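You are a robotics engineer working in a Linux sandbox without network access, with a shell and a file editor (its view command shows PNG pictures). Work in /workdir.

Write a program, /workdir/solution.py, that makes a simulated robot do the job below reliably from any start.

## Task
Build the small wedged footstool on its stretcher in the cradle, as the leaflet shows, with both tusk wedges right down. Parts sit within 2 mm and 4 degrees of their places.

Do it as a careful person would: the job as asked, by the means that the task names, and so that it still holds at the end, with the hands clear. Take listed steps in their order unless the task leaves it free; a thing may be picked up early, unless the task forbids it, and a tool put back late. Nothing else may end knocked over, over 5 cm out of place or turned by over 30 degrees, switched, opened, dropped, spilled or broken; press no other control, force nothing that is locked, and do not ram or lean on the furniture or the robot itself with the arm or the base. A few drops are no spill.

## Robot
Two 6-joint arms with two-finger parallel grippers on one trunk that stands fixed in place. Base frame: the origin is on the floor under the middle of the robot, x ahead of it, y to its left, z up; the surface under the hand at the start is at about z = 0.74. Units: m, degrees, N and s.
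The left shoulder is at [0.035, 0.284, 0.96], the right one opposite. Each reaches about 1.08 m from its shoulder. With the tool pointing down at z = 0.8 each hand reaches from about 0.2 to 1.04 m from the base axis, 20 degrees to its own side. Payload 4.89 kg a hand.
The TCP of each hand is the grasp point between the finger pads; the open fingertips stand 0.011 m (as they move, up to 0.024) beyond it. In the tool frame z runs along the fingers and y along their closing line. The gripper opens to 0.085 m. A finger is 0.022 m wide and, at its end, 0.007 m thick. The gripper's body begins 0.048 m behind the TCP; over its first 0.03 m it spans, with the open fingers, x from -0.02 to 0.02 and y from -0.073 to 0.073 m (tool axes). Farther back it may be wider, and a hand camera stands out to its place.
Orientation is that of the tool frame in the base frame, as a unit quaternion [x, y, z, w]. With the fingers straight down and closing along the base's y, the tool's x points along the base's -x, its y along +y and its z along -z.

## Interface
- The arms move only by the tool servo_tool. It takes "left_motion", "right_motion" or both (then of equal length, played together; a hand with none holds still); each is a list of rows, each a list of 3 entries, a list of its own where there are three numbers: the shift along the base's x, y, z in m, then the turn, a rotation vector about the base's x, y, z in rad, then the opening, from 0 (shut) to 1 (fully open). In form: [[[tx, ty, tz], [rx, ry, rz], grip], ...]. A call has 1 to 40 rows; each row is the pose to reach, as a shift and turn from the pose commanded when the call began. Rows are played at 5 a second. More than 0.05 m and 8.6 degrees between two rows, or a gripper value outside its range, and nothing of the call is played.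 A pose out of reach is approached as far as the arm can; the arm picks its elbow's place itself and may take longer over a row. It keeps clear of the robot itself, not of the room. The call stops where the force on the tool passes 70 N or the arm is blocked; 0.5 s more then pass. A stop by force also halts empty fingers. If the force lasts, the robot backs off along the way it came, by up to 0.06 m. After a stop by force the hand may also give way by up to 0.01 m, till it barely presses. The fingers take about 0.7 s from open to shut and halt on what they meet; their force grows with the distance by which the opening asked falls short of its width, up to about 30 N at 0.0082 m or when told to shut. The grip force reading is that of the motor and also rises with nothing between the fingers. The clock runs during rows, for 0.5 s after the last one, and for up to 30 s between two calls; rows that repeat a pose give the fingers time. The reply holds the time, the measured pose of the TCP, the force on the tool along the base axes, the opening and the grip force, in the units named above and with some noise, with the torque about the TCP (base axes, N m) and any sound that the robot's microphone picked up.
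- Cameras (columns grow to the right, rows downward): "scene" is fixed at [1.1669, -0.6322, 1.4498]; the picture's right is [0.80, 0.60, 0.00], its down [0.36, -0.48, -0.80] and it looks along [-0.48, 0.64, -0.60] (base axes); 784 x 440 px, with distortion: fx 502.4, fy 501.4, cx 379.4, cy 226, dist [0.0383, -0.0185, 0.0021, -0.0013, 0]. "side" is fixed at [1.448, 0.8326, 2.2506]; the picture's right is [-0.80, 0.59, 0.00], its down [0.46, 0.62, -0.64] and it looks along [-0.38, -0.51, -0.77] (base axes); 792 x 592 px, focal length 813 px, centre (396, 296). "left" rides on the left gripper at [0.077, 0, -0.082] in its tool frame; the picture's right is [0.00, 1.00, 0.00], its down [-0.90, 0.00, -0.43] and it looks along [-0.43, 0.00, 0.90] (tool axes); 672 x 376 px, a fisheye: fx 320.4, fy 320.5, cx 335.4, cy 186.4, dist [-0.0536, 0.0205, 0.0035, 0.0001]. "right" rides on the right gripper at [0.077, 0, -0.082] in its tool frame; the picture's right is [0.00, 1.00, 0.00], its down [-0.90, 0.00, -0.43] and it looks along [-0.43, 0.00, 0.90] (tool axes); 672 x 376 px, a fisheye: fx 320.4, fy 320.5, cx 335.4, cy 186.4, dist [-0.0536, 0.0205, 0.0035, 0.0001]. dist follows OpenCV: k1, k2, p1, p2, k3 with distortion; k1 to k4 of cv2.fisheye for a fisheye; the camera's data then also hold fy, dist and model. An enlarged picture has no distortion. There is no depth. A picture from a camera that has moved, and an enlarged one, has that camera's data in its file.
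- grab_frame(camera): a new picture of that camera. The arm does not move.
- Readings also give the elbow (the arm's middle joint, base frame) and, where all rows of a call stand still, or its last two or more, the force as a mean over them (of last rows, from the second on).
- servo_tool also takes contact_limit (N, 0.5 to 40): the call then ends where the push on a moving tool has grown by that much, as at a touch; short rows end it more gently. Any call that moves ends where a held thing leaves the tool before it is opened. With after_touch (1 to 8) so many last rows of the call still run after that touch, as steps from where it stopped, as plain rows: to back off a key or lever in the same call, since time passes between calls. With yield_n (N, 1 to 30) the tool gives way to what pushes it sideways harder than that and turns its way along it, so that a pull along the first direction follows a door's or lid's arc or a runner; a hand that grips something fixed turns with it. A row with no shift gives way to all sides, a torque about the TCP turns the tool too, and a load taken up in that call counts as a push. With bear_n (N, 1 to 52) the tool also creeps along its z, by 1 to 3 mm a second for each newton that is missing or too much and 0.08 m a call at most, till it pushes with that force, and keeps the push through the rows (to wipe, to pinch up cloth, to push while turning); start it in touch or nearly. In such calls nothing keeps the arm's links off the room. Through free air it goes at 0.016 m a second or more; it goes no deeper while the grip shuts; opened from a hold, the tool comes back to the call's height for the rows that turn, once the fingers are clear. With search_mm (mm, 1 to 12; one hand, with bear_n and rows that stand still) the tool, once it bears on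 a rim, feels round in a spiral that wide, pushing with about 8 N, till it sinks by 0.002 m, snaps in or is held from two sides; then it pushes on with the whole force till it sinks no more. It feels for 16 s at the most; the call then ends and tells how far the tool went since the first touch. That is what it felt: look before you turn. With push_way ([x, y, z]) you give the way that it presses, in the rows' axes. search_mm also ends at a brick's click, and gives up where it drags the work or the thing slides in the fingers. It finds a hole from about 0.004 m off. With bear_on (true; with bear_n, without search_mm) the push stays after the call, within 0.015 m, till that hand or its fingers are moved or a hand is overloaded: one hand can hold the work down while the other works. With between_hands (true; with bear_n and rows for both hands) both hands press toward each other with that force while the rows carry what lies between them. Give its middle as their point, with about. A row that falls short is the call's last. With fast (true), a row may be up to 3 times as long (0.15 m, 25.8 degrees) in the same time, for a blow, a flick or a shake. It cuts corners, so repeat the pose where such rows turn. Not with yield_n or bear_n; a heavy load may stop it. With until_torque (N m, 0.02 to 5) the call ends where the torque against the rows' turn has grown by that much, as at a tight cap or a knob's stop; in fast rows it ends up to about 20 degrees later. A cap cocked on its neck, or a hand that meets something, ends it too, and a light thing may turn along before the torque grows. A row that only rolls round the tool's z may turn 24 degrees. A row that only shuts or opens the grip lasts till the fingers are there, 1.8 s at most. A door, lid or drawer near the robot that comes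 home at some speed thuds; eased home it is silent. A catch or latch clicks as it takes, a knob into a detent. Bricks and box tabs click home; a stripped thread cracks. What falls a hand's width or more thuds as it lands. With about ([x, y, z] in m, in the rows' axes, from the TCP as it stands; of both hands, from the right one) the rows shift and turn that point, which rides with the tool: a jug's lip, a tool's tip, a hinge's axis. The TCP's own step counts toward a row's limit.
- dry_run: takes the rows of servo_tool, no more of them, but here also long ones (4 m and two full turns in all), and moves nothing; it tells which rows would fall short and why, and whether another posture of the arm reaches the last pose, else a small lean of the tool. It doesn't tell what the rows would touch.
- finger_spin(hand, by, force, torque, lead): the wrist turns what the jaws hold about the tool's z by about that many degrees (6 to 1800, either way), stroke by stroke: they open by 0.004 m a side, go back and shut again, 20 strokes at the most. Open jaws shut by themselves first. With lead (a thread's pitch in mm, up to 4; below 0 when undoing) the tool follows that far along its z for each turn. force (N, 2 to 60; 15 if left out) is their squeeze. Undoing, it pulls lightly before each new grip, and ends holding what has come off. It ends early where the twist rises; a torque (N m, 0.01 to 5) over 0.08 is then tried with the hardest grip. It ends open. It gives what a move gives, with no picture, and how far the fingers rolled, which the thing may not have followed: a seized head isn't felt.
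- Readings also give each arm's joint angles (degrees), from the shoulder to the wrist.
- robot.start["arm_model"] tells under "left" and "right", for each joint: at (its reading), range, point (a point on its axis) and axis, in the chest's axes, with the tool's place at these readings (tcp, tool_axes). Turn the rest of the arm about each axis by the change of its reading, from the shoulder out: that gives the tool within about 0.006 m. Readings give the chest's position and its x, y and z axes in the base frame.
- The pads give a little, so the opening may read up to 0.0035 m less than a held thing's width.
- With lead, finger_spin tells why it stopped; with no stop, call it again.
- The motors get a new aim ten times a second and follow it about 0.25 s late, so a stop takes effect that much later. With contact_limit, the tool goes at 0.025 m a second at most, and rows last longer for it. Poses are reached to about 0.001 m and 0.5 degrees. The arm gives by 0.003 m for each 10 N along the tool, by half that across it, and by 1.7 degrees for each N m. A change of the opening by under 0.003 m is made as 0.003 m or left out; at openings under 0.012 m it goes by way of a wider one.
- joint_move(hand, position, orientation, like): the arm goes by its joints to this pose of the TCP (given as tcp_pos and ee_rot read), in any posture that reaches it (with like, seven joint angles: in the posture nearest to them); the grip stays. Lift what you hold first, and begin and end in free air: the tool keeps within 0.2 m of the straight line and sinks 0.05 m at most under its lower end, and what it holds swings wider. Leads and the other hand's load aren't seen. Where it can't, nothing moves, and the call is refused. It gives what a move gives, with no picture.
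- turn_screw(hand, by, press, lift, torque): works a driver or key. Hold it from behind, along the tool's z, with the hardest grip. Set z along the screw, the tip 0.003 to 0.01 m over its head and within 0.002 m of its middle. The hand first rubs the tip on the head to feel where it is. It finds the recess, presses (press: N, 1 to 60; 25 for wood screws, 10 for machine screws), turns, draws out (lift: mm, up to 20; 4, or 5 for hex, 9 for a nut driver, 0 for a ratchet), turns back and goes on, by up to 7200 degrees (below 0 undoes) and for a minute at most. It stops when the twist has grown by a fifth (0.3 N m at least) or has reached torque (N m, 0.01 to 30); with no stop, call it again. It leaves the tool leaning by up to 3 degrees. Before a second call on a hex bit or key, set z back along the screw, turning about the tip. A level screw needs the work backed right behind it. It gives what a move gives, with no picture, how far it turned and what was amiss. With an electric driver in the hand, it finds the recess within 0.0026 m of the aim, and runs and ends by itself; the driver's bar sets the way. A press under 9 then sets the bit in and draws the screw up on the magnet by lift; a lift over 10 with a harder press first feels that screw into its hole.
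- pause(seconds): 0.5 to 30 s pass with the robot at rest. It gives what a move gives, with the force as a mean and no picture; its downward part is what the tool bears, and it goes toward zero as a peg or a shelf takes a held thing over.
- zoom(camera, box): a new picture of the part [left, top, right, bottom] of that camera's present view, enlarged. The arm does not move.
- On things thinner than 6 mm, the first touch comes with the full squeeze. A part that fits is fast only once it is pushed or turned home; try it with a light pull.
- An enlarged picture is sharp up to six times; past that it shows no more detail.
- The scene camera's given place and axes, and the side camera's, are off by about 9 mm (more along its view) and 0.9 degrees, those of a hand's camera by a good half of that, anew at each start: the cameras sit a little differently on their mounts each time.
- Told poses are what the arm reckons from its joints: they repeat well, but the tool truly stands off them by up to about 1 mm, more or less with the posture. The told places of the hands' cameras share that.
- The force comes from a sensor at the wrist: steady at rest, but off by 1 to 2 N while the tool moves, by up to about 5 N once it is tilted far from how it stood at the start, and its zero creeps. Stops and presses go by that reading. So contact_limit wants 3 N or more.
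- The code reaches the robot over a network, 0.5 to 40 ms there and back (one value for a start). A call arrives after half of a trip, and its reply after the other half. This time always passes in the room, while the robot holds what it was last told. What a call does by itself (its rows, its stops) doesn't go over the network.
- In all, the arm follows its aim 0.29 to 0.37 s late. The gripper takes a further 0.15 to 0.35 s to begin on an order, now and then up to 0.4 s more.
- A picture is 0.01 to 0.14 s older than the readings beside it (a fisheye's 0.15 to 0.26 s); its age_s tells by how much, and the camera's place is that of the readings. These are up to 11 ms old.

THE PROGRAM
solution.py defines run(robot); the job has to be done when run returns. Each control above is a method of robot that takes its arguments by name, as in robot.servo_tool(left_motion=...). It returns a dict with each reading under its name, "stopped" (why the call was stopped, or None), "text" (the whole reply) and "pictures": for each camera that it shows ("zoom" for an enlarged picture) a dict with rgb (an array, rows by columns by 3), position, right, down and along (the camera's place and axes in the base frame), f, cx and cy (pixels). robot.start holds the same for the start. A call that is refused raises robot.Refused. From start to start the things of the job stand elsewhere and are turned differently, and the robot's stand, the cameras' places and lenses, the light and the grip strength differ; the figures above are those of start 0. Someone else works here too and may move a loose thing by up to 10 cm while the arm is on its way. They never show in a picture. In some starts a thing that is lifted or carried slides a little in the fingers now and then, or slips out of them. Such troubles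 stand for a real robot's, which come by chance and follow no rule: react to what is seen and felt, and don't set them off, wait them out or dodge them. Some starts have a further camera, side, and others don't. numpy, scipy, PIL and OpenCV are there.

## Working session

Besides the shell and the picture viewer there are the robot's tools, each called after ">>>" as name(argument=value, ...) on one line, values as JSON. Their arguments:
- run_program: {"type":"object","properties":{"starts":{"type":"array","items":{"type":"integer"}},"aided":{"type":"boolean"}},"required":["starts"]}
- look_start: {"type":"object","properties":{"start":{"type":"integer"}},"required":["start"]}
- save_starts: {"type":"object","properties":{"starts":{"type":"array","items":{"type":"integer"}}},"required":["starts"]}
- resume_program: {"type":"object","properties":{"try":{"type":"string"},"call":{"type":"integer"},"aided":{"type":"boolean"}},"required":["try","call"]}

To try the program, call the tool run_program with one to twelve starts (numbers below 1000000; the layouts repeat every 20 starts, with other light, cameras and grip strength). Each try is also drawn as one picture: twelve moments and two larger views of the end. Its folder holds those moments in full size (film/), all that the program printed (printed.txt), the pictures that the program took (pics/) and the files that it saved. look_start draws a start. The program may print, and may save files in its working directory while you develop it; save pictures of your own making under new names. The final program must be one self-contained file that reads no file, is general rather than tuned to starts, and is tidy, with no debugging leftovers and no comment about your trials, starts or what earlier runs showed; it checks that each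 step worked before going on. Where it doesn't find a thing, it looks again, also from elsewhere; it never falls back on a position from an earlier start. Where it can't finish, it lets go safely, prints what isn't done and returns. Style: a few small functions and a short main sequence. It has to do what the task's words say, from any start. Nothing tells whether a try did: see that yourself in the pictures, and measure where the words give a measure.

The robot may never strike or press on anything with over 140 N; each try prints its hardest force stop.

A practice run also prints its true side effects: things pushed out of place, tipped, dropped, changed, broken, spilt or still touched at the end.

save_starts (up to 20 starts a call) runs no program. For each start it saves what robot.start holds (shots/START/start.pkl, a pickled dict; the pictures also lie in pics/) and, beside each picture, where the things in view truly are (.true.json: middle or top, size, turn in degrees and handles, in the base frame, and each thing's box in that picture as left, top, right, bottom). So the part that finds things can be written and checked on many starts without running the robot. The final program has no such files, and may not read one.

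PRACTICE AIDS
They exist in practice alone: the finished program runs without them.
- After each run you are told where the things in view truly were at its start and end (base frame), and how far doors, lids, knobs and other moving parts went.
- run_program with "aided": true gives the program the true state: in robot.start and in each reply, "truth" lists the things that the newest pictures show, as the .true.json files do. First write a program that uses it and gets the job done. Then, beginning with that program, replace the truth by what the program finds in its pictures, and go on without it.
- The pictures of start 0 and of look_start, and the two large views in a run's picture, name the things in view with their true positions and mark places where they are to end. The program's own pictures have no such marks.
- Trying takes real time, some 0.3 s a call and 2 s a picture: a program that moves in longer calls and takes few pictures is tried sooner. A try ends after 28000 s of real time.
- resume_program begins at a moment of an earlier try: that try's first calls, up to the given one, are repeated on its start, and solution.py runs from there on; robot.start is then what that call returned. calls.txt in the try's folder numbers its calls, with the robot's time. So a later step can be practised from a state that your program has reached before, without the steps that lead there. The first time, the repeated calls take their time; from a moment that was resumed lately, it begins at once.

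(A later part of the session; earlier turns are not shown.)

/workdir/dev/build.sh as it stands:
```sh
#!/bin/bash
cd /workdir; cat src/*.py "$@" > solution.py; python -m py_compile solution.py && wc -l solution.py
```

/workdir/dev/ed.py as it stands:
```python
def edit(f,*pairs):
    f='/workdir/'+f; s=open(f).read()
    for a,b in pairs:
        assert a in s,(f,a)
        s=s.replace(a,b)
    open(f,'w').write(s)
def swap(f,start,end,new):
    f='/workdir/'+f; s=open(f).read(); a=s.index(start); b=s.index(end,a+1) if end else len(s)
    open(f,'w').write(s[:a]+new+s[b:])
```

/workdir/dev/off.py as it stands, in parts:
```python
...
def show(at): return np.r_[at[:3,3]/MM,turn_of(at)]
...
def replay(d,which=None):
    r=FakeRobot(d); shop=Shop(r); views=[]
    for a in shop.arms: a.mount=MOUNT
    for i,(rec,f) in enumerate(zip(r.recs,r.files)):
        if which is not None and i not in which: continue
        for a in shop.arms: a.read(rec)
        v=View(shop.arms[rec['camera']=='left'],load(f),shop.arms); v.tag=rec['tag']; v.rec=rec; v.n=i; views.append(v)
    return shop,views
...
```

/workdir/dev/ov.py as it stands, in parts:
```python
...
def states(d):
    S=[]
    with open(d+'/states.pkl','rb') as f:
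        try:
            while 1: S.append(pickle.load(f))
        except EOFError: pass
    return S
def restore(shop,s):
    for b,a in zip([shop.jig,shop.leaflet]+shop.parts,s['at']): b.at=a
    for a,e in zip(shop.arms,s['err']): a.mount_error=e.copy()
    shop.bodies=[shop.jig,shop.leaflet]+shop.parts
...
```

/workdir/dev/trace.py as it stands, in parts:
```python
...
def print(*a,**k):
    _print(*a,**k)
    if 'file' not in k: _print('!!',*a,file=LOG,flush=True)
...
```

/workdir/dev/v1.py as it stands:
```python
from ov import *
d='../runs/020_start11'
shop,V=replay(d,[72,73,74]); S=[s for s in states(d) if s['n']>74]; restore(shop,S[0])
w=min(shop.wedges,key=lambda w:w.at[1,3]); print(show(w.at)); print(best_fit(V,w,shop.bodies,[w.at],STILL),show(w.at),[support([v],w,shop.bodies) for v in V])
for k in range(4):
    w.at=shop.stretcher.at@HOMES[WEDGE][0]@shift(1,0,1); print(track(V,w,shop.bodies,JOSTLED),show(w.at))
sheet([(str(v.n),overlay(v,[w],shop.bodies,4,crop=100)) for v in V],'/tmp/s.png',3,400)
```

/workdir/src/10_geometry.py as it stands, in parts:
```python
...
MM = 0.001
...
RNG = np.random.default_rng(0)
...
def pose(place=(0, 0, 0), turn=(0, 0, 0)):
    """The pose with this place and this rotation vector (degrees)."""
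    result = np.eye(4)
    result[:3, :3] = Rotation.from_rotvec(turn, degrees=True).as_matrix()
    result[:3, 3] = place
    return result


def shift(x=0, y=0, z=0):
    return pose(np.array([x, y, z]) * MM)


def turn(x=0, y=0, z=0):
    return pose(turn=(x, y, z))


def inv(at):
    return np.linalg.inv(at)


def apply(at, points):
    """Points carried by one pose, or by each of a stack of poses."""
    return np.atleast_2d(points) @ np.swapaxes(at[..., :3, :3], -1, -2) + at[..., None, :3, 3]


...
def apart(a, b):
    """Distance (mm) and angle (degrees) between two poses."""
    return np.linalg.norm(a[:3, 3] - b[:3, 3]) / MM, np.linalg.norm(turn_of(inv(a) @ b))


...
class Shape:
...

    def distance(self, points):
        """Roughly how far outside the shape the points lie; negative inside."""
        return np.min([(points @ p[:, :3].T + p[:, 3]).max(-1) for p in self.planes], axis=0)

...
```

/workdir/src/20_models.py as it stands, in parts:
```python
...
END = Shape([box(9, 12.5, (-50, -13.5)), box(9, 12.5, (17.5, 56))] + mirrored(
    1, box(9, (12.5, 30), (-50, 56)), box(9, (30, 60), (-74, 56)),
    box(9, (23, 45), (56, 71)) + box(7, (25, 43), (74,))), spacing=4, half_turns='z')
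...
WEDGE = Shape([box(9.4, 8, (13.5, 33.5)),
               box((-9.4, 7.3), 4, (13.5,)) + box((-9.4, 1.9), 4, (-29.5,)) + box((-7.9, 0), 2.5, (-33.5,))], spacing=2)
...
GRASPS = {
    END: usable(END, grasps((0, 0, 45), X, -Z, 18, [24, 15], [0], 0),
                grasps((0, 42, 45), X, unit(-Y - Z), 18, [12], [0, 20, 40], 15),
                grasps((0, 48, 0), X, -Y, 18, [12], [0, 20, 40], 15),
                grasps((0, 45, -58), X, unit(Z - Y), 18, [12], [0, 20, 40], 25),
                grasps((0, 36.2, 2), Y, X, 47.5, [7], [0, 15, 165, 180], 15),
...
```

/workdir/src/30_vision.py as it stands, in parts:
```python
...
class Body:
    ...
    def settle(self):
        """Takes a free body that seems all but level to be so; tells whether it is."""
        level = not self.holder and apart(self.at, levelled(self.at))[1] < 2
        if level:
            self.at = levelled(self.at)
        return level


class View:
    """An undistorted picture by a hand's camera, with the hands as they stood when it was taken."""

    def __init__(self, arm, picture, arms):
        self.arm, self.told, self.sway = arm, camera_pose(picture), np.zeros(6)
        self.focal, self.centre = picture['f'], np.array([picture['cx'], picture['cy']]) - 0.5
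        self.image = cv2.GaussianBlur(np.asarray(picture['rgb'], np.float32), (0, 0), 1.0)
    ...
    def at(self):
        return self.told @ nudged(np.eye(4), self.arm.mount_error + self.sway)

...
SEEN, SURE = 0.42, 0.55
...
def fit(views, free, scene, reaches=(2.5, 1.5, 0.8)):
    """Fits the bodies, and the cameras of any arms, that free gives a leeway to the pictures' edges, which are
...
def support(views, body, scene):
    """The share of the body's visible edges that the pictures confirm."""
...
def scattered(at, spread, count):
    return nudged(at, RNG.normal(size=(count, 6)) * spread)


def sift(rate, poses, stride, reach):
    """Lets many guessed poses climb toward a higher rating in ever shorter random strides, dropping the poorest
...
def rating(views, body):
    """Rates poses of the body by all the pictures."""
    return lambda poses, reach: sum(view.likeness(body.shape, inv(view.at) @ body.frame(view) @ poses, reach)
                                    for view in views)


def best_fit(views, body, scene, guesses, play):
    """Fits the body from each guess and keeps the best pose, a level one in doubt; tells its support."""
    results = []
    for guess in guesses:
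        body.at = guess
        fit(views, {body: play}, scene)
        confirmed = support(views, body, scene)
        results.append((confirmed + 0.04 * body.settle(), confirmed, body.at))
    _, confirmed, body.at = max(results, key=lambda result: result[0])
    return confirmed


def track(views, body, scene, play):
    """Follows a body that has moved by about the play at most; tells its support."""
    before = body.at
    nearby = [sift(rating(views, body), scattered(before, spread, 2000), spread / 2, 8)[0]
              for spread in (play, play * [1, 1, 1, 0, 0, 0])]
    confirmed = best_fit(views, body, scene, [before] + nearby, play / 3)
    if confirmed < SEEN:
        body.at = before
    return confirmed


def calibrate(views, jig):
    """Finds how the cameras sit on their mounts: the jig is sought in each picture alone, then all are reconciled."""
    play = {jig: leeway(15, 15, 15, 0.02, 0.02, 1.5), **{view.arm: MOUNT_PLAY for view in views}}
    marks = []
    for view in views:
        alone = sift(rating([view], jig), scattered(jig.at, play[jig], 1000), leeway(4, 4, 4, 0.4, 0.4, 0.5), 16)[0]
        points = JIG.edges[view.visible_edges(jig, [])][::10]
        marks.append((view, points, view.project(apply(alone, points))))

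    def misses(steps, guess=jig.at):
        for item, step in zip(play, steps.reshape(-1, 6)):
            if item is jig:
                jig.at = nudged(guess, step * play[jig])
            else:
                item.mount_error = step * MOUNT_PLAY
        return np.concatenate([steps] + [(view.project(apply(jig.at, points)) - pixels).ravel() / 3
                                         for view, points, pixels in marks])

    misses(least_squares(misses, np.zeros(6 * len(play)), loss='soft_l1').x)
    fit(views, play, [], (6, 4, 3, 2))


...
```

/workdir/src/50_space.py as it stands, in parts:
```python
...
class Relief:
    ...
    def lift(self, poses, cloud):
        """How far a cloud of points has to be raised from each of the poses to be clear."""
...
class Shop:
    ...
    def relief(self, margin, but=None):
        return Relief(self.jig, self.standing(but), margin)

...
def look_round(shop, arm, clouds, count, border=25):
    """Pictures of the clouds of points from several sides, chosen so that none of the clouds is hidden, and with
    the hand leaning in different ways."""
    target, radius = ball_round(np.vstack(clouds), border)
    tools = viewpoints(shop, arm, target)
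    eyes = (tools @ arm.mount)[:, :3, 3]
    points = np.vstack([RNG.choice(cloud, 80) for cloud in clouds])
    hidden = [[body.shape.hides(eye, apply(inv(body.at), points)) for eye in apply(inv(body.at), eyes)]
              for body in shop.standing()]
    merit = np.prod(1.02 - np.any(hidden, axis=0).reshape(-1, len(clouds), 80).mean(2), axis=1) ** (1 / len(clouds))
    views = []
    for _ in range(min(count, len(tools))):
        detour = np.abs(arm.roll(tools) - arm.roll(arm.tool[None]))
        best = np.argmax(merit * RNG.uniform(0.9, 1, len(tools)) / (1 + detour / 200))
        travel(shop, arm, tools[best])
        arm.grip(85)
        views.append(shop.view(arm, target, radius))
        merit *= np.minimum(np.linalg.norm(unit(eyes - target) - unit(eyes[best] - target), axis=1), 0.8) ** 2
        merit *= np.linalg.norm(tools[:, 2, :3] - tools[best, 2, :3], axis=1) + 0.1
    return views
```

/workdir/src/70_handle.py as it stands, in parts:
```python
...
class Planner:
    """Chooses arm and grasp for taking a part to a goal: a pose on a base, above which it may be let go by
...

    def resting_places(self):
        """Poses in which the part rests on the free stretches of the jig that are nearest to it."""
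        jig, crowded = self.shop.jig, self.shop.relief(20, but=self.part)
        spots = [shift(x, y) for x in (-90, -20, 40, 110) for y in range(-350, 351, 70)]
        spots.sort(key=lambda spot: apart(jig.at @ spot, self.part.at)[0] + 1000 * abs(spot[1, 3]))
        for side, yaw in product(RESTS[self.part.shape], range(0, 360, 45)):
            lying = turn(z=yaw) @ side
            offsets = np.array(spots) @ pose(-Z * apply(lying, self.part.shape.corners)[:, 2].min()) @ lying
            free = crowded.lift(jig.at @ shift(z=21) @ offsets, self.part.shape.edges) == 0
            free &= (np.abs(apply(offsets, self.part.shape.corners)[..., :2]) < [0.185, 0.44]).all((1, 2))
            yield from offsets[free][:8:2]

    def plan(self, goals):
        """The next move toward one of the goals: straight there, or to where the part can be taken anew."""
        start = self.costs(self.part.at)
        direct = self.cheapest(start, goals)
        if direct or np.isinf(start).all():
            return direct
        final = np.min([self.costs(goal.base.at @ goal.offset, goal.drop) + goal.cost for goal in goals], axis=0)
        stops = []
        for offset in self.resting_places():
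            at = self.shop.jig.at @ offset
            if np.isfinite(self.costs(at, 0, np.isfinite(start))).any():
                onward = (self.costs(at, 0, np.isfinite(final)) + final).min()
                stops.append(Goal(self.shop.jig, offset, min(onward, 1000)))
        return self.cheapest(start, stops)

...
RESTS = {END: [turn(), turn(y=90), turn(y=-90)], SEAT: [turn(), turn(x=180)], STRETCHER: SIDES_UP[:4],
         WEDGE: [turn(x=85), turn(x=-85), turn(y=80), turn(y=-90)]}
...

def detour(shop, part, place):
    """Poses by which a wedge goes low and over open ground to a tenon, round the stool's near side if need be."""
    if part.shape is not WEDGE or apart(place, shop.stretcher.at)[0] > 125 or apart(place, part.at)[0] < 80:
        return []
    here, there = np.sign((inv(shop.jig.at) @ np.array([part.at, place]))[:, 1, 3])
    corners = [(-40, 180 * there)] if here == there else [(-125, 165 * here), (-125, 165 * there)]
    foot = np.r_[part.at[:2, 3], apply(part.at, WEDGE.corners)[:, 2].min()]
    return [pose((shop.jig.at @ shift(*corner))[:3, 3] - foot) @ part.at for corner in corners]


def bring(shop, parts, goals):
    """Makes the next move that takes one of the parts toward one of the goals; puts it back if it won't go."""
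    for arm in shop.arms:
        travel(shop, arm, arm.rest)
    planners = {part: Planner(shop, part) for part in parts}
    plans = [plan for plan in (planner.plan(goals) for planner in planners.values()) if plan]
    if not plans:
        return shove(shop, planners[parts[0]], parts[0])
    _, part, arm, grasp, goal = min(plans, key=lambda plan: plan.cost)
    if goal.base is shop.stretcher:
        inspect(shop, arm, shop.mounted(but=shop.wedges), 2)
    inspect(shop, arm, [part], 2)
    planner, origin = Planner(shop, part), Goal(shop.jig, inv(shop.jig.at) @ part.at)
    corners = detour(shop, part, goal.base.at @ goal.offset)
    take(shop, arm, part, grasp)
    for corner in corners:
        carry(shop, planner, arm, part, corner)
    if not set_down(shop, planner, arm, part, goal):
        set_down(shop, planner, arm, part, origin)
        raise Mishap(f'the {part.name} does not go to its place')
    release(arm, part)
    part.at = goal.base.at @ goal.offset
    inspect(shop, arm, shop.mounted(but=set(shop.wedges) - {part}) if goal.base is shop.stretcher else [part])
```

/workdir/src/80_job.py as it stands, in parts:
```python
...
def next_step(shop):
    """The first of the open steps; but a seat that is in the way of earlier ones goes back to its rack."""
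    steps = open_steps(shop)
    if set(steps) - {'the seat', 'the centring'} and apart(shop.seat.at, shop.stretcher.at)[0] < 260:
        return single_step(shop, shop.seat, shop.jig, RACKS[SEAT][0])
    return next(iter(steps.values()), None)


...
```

```bash
cd /workdir/dev && cat > /tmp/e.py <<'EOF'
from ed import *
swap('src/70_handle.py','    def resting_places','    def plan','''    def resting_places(self):
        """Some poses in which the part rests on free stretches of the jig, mostly near it and near the middle."""
        jig, shape, crowded = self.shop.jig.at, self.part.shape, self.shop.relief(12, but=self.part)
        spots = np.array([shift(x, y) for x in range(-110, 111, 20) for y in range(-360, 361, 20)])
        remoteness = np.array([apart(jig @ spot, self.part.at)[0] + abs(spot[1, 3]) / MM for spot in spots])
        for side, yaw in product(RESTS[shape], range(0, 360, 45)):
            lying = turn(z=yaw) @ side
            offsets = spots[np.argsort(remoteness + RNG.uniform(0, 600, len(spots)))]
            offsets = offsets @ pose(-Z * apply(lying, shape.corners)[:, 2].min()) @ lying
            free = crowded.lift(jig @ shift(z=13) @ offsets, shape.edges) == 0
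            free &= (np.abs(apply(offsets, shape.corners)[..., :2]) < [0.185, 0.44]).all((1, 2))
            yield from offsets[free][:5]

''')
swap('src/70_handle.py','def detour','def bring','''def detour(shop, part, place):
    """Poses by which the part keeps low and over open ground on its way to a tenon: an end turns abreast of its
    place, and a wedge comes from beyond the tenon, round the near side of the stool if need be."""
    (x, here), (_, there) = (inv(shop.jig.at) @ np.array([part.at, place]))[:, :2, 3] / MM
    side, corners = np.sign(there), []
    if apart(place, shop.stretcher.at)[0] < 155 and apart(place, part.at)[0] > 80:
        if part.shape is END:
            corners = [(at, x, there + 5 * side) for at in (part.at, place)]
        elif part.shape is WEDGE and here * there < 0:
            corners = [(part.at, -125, y * side) for y in (-165, 165)]
        elif part.shape is WEDGE:
            corners = [(part.at, -40, 180 * side)]
    poses = [shop.jig.at @ shift(*spot) @ resting(part.shape, inv(shop.jig.at) @ at) for at, *spot in corners]
    return [at for at in poses if shop.relief(0, but=part).lift(at[None], part.shape.edges)[0] < 2 * MM]


''')
edit('src/70_handle.py',('''            lying = turn(z=yaw) @ side
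            offsets = spots[np.argsort(remoteness + RNG.uniform(0, 600, len(spots)))]
            offsets = offsets @ pose(-Z * apply(lying, shape.corners)[:, 2].min()) @ lying
''','''            order = np.argsort(remoteness + RNG.uniform(0, 600, len(spots)))
            offsets = spots[order] @ shape.resting(turn(z=yaw) @ side)
'''),('resting(part.shape, inv(shop.jig.at) @ at)','part.shape.resting(inv(shop.jig.at) @ at)'))
edit('src/10_geometry.py',('    def distance(self','''    def resting(self, at):
        """The pose, turned like this one, in which the shape rests on the ground over the origin."""
        return pose(-np.r_[at[:2, 3], apply(at, self.corners)[:, 2].min()]) @ at

    def distance(self'''))
edit('src/50_space.py',(' ** (1 / len(clouds))',''))
swap('src/30_vision.py','def best_fit','def calibrate','''def best_fit(views, body, scene, guesses, play):
    """Fits the body from each guess and keeps the best pose, in doubt a level one that clashes with no other part;
    tells its support."""
    results = []
    for guess in guesses:
        body.at = guess
        fit(views, {body: play}, scene)
        confirmed = support(views, body, scene)
        results.append((confirmed + 0.04 * body.settle() - 0.15 * body.clashes(scene), confirmed, body.at))
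    _, confirmed, body.at = max(results, key=lambda result: result[0])
    return confirmed


def track(views, body, scene, play):
    """Follows a body that has moved by about the play at most, or somewhat farther straight up or down; tells
    its support."""
    before = body.at
    spreads = zip(play * [[1, 1, 1, 1, 1, 1], [1, 1, 1, 0, 0, 0], [0.1, 0.1, 2, 0, 0, 0]], (2000, 2000, 300))
    nearby = [sift(rating(views, body), scattered(before, spread, count), spread / 2, 8)[0] for spread, count in spreads]
    confirmed = best_fit(views, body, scene, [before] + nearby, play / 3)
    if confirmed < SEEN:
        body.at = before
    return confirmed


''')
edit('src/30_vision.py',('''        return level

''','''        return level

    def clashes(self, scene):
        """Whether a free body reaches well into another free part."""
        points = apply(self.at, self.shape.edges)
        others = [body for body in scene if body is not self and body.shape in GRASPS and not body.holder]
        return not self.holder and any(body.shape.distance(apply(inv(body.at), points)).min() < -3 * MM for body in others)

'''))
EOF
PYTHONPATH=. python /tmp/e.py; python v1.py; cat > p8.py <<'EOF'
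from ov import *
d='../runs/020_start5'
shop,views=replay(d,[0]); S=states(d)
for s in S[-3:]:
    restore(shop,s); print()
    for a in shop.arms: a.tool=a.rest
    for k in range(5):
        st=next_step(shop)
        if st.func is not bring: break
        e=st.args[1][0]; P=Planner(shop,e)
        t=time.time(); p=P.plan(st.args[2]); print(p and (round(p.cost),p.arm.name,p.grasp.width,show(p.goal.offset).round()),round(time.time()-t))
        if not p: break
        e.at=p.goal.base.at@p.goal.offset
EOF
python p8.py; python p6.py 0 | grep "end \|lay"
```

```text
[ 739.21 -132.77  834.99    0.     -0.    -90.53]
0.5767694065315241 [ 738.98 -133.5   834.65    0.     -0.    -90.4 ] [np.float64(0.513740223058724), np.float64(0.6329035597440776), np.float64(0.3811519114789604)]
0.5685716174462542 [ 739.06 -133.49  834.47    0.     -0.    -89.82]
0.5571773523886973 [ 739.11 -133.42  834.3     0.     -0.    -89.8 ]
0.5642036115651577 [ 739.09 -133.47  834.4     0.     -0.    -89.81]
0.5605031855248452 [ 739.09 -133.45  834.38    0.     -0.    -89.81]

(247, 'left', 47.5, array([-110.,  120.,    9.,   69.,  -69.,   69.])) 2
(154, 'left', 22, array([-20., 146.,  74.,   0.,   0.,  90.])) 0

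(247, 'left', 47.5, array([-110.,  120.,    9.,   69.,  -69.,   69.])) 2
(154, 'left', 22, array([-20., 146.,  74.,   0.,   0.,  90.])) 0

(247, 'left', 47.5, array([-110.,  120.,    9.,   69.,  -69.,   69.])) 2
(154, 'left', 22, array([-20., 146.,  74.,   0.,   0.,  90.])) 0
layout 0 -25
   end right 50 gc 0.0 jig [ -20. -147.   74.] short 0 [(901, 0.71), (887, 0.71), (887, 0.78)]
   end left 61 gc 0.0 jig [-20. 147.  74.] short 0 [(901, 0.72), (887, 0.71), (887, 0.81)]
layout 1 -25
   end right 56 gc 0.0 jig [ -20. -147.   74.] short 0 [(901, 0.81), (887, 0.81), (887, 0.88)]
   end left 62 gc 0.0 jig [-20. 147.  74.] short 0 [(901, 0.73), (887, 0.72), (887, 0.82)]
layout 3 -25
   end right 53 gc 0.0 jig [ -20. -147.   74.] short 0 [(901, 0.77), (887, 0.77), (887, 0.84)]
   end left 64 gc 0.0 jig [-20. 147.  74.] short 0 [(901, 0.77), (887, 0.76), (887, 0.86)]
layout 4 -25
   end right 58 gc 0.0 jig [ -20. -147.   74.] short 0 [(901, 0.84), (887, 0.84), (887, 0.91)]
   end left 67 gc 0.0 jig [-20. 147.  74.] short 0 [(901, 0.8), (887, 0.8), (887, 0.9)]
layout 5 -25
   end right 52 gc 0.0 jig [ -20. -147.   74.] short 0 [(901, 0.75), (887, 0.75), (887, 0.82)]
   end left 65 gc 0.0 jig [-20. 147.  74.] short 0 [(901, 0.8), (887, 0.79), (887, 0.89)]
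```

```bash
cd /workdir && dev/build.sh dev/rec.py dev/trace.py; grep -A14 -m1 "not in the hand" runs/020_start5/log.txt | sed 's/  */ /g' | cut -c1-100; awk '$2>275 && $2<300' runs/020_start5/calls.txt | tr '\n' ';'
```

```text
1408 solution.py
!! Mishap: the end is not in the hand as it should be
> stand_clear
 272.2 left 22 4 [757. 119.1 914.8] F [-1.5, -0.1, 1.4] gap 0.0179 33.3 stopped in row 3 (left hand)
> release left end
 273.9 left 3 [757.5 120.1 914.8] F [-0.5, -0.5, 0.7] gap 0.0275 0.1
 275.9 left 7 [757.2 119.8 954.9] F [-0.6, -0.7, 0.2] gap 0.0275 0.1
 280.4 left 19 [ 530.3 420.3 1099.4] F [0.0, -0.3, 0.9] gap 0.0275 0.0
 282.4 left 3 [ 530.3 420.3 1099.4] F [0.0, -0.6, 1.0] gap 0.0851 0.1
> survey
> overview
 284.6 right 8 [ 676.2 -268.2 1129.8] F [-0.4, -0.2, -0.2] gap 0.0851 0.1
284.6 ZOOM 30 right overview f 287.2
 286.5 right 6 [ 729.4 -284.8 1130.8] F [-0.3, 0.3, -0.1] gap 0.0851 0.0
286.5 ZOOM 31 right overview f 287.2
 289.0 right 9 [ 530. -419.6 1099.2] F [-0.5, 0.6, 0.2] gap 0.0851 0.2
117 275.9 s servo_tool;118 280.4 s servo_tool;119 282.4 s servo_tool;120 284.6 s servo_tool;121 284.6 s zoom;122 286.5 s servo_tool;123 286.5 s zoom;124 289.0 s servo_tool;125 291.1 s servo_tool;126 291.1 s zoom;127 293.1 s servo_tool;128 293.1 s zoom;129 295.6 s servo_tool;
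```

>>> resume_program(try="020_start5", call=119, aided=true)

```text
start 5: the program ran to its end; ended at 1274 s after 372 calls; force stops 0; side effects: none; picture: runs/021_start5/film.png
truly, at the start (base frame, m): stool end middle [0.73, -0.345, 0.826], turned 90.0 degrees; stool end middle [0.705, 0.21, 0.826], turned -180.0 degrees; tusk wedge middle [0.89, -0.37, 0.788], turned 90.0 degrees; tusk wedge middle [0.89, -0.31, 0.788], turned 90.0 degrees; stool seat middle [0.855, 0.215, 0.772], turned 90.0 degrees; footstool leaflet middle [0.522, -0.08, 0.873], turned 90.0 degrees; stool stretcher middle [0.79, -0.08, 0.828], turned 90.0 degrees
truly, at the end (base frame, m): stool end middle [0.79, -0.165, 0.826], turned 90.0 degrees; stool end middle [0.79, 0.004, 0.826], turned -90.0 degrees; tusk wedge middle [0.79, 0.024, 0.829], turned 90.0 degrees; tusk wedge middle [0.79, -0.183, 0.829], turned -90.0 degrees; stool seat middle [0.79, -0.08, 0.89], turned 90.0 degrees; footstool leaflet middle [0.522, -0.08, 0.873], turned 90.0 degrees
The footstool is built.
time 1273.5 pictures 108 cpu 132
```

```bash
cd /workdir && awk '$2>399 && $2<412' runs/018_start2/calls.txt | tr '\n' ';'
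```

```text
165 400.3 s servo_tool;166 405.3 s servo_tool;167 406.3 s servo_tool;168 408.3 s servo_tool;169 410.5 s servo_tool;170 410.5 s zoom;
```

>>> resume_program(try="018_start1", call=421, aided=true)

```text
start 1: the program crashed; ended at 2326 s after 384 calls; force stops 0; side effects: none; picture: runs/022_start1/film.png
truly, at the start (base frame, m): stool end middle [0.73, -0.195, 0.826], turned 90.0 degrees; stool end middle [0.705, 0.36, 0.826], turned -180.0 degrees; tusk wedge middle [0.89, -0.22, 0.788], turned 90.0 degrees; tusk wedge middle [0.89, -0.16, 0.788], turned 90.0 degrees; stool seat middle [0.855, 0.365, 0.772], turned 90.0 degrees; footstool leaflet middle [0.522, 0.07, 0.873], turned 90.0 degrees; stool stretcher middle [0.79, 0.07, 0.828], turned 90.0 degrees
truly, at the end (base frame, m): stool end middle [0.789, -0.025, 0.826], turned 90.0 degrees; stool end middle [0.79, 0.144, 0.826], turned 90.0 degrees; tusk wedge middle [0.791, 0.163, 0.83], turned 90.0 degrees; tusk wedge middle [0.789, -0.044, 0.829], turned -90.0 degrees; stool seat middle [0.79, 0.06, 0.89], turned 90.0 degrees; footstool leaflet middle [0.522, 0.07, 0.873], turned 90.0 degrees
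Mishap: the end was not found
Mishap: the stretcher was not found
Mishap: the stretcher was not found
Mishap: the stretcher was not found
Mishap: the end was not found
Mishap: the jig was not made out
Mishap: the end was not found
Mishap: the jig was not made out
Traceback (most recent call last):
  File "solution.py", line 1408, in run
    _run(r); print('time',r.last['time_s'],'pictures',r.n,'cpu %.0f'%time.process_time())
    ~~~~^^^
  File "solution.py", line 1327, in run
    build(shop)
    ~~~~~^^^^^^
  File "solution.py", line 1314, in build
    survey(shop)
    ~~~~~~^^^^^^
  File "solution.py", line 1379, in g
    r=f(*a,**k)
  File "solution.py", line 826, in survey
    seek(shop, part)
    ~~~~^^^^^^^^^^^^
  File "solution.py", line 1379, in g
    r=f(*a,**k)
  File "solution.py", line 877, in seek
    if not search(shop, views, part):
           ~~~~~~^^^^^^^^^^^^^^^^^^^
  File "solution.py", line 1379, in g
    r=f(*a,**k)
  File "solution.py", line 862, in search
    confirmed = best_fit(views, part, others, vacant, leeway(3, 3, 3, 5, 5, 5))
  File "solution.py", line 1388, in best_fit
    b=body.at; r=_best_fit(views,body,scene,guesses,play); at=body.placed(views[-1])
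                                                                          ~~~~~^^^^
IndexError: list index out of range
```

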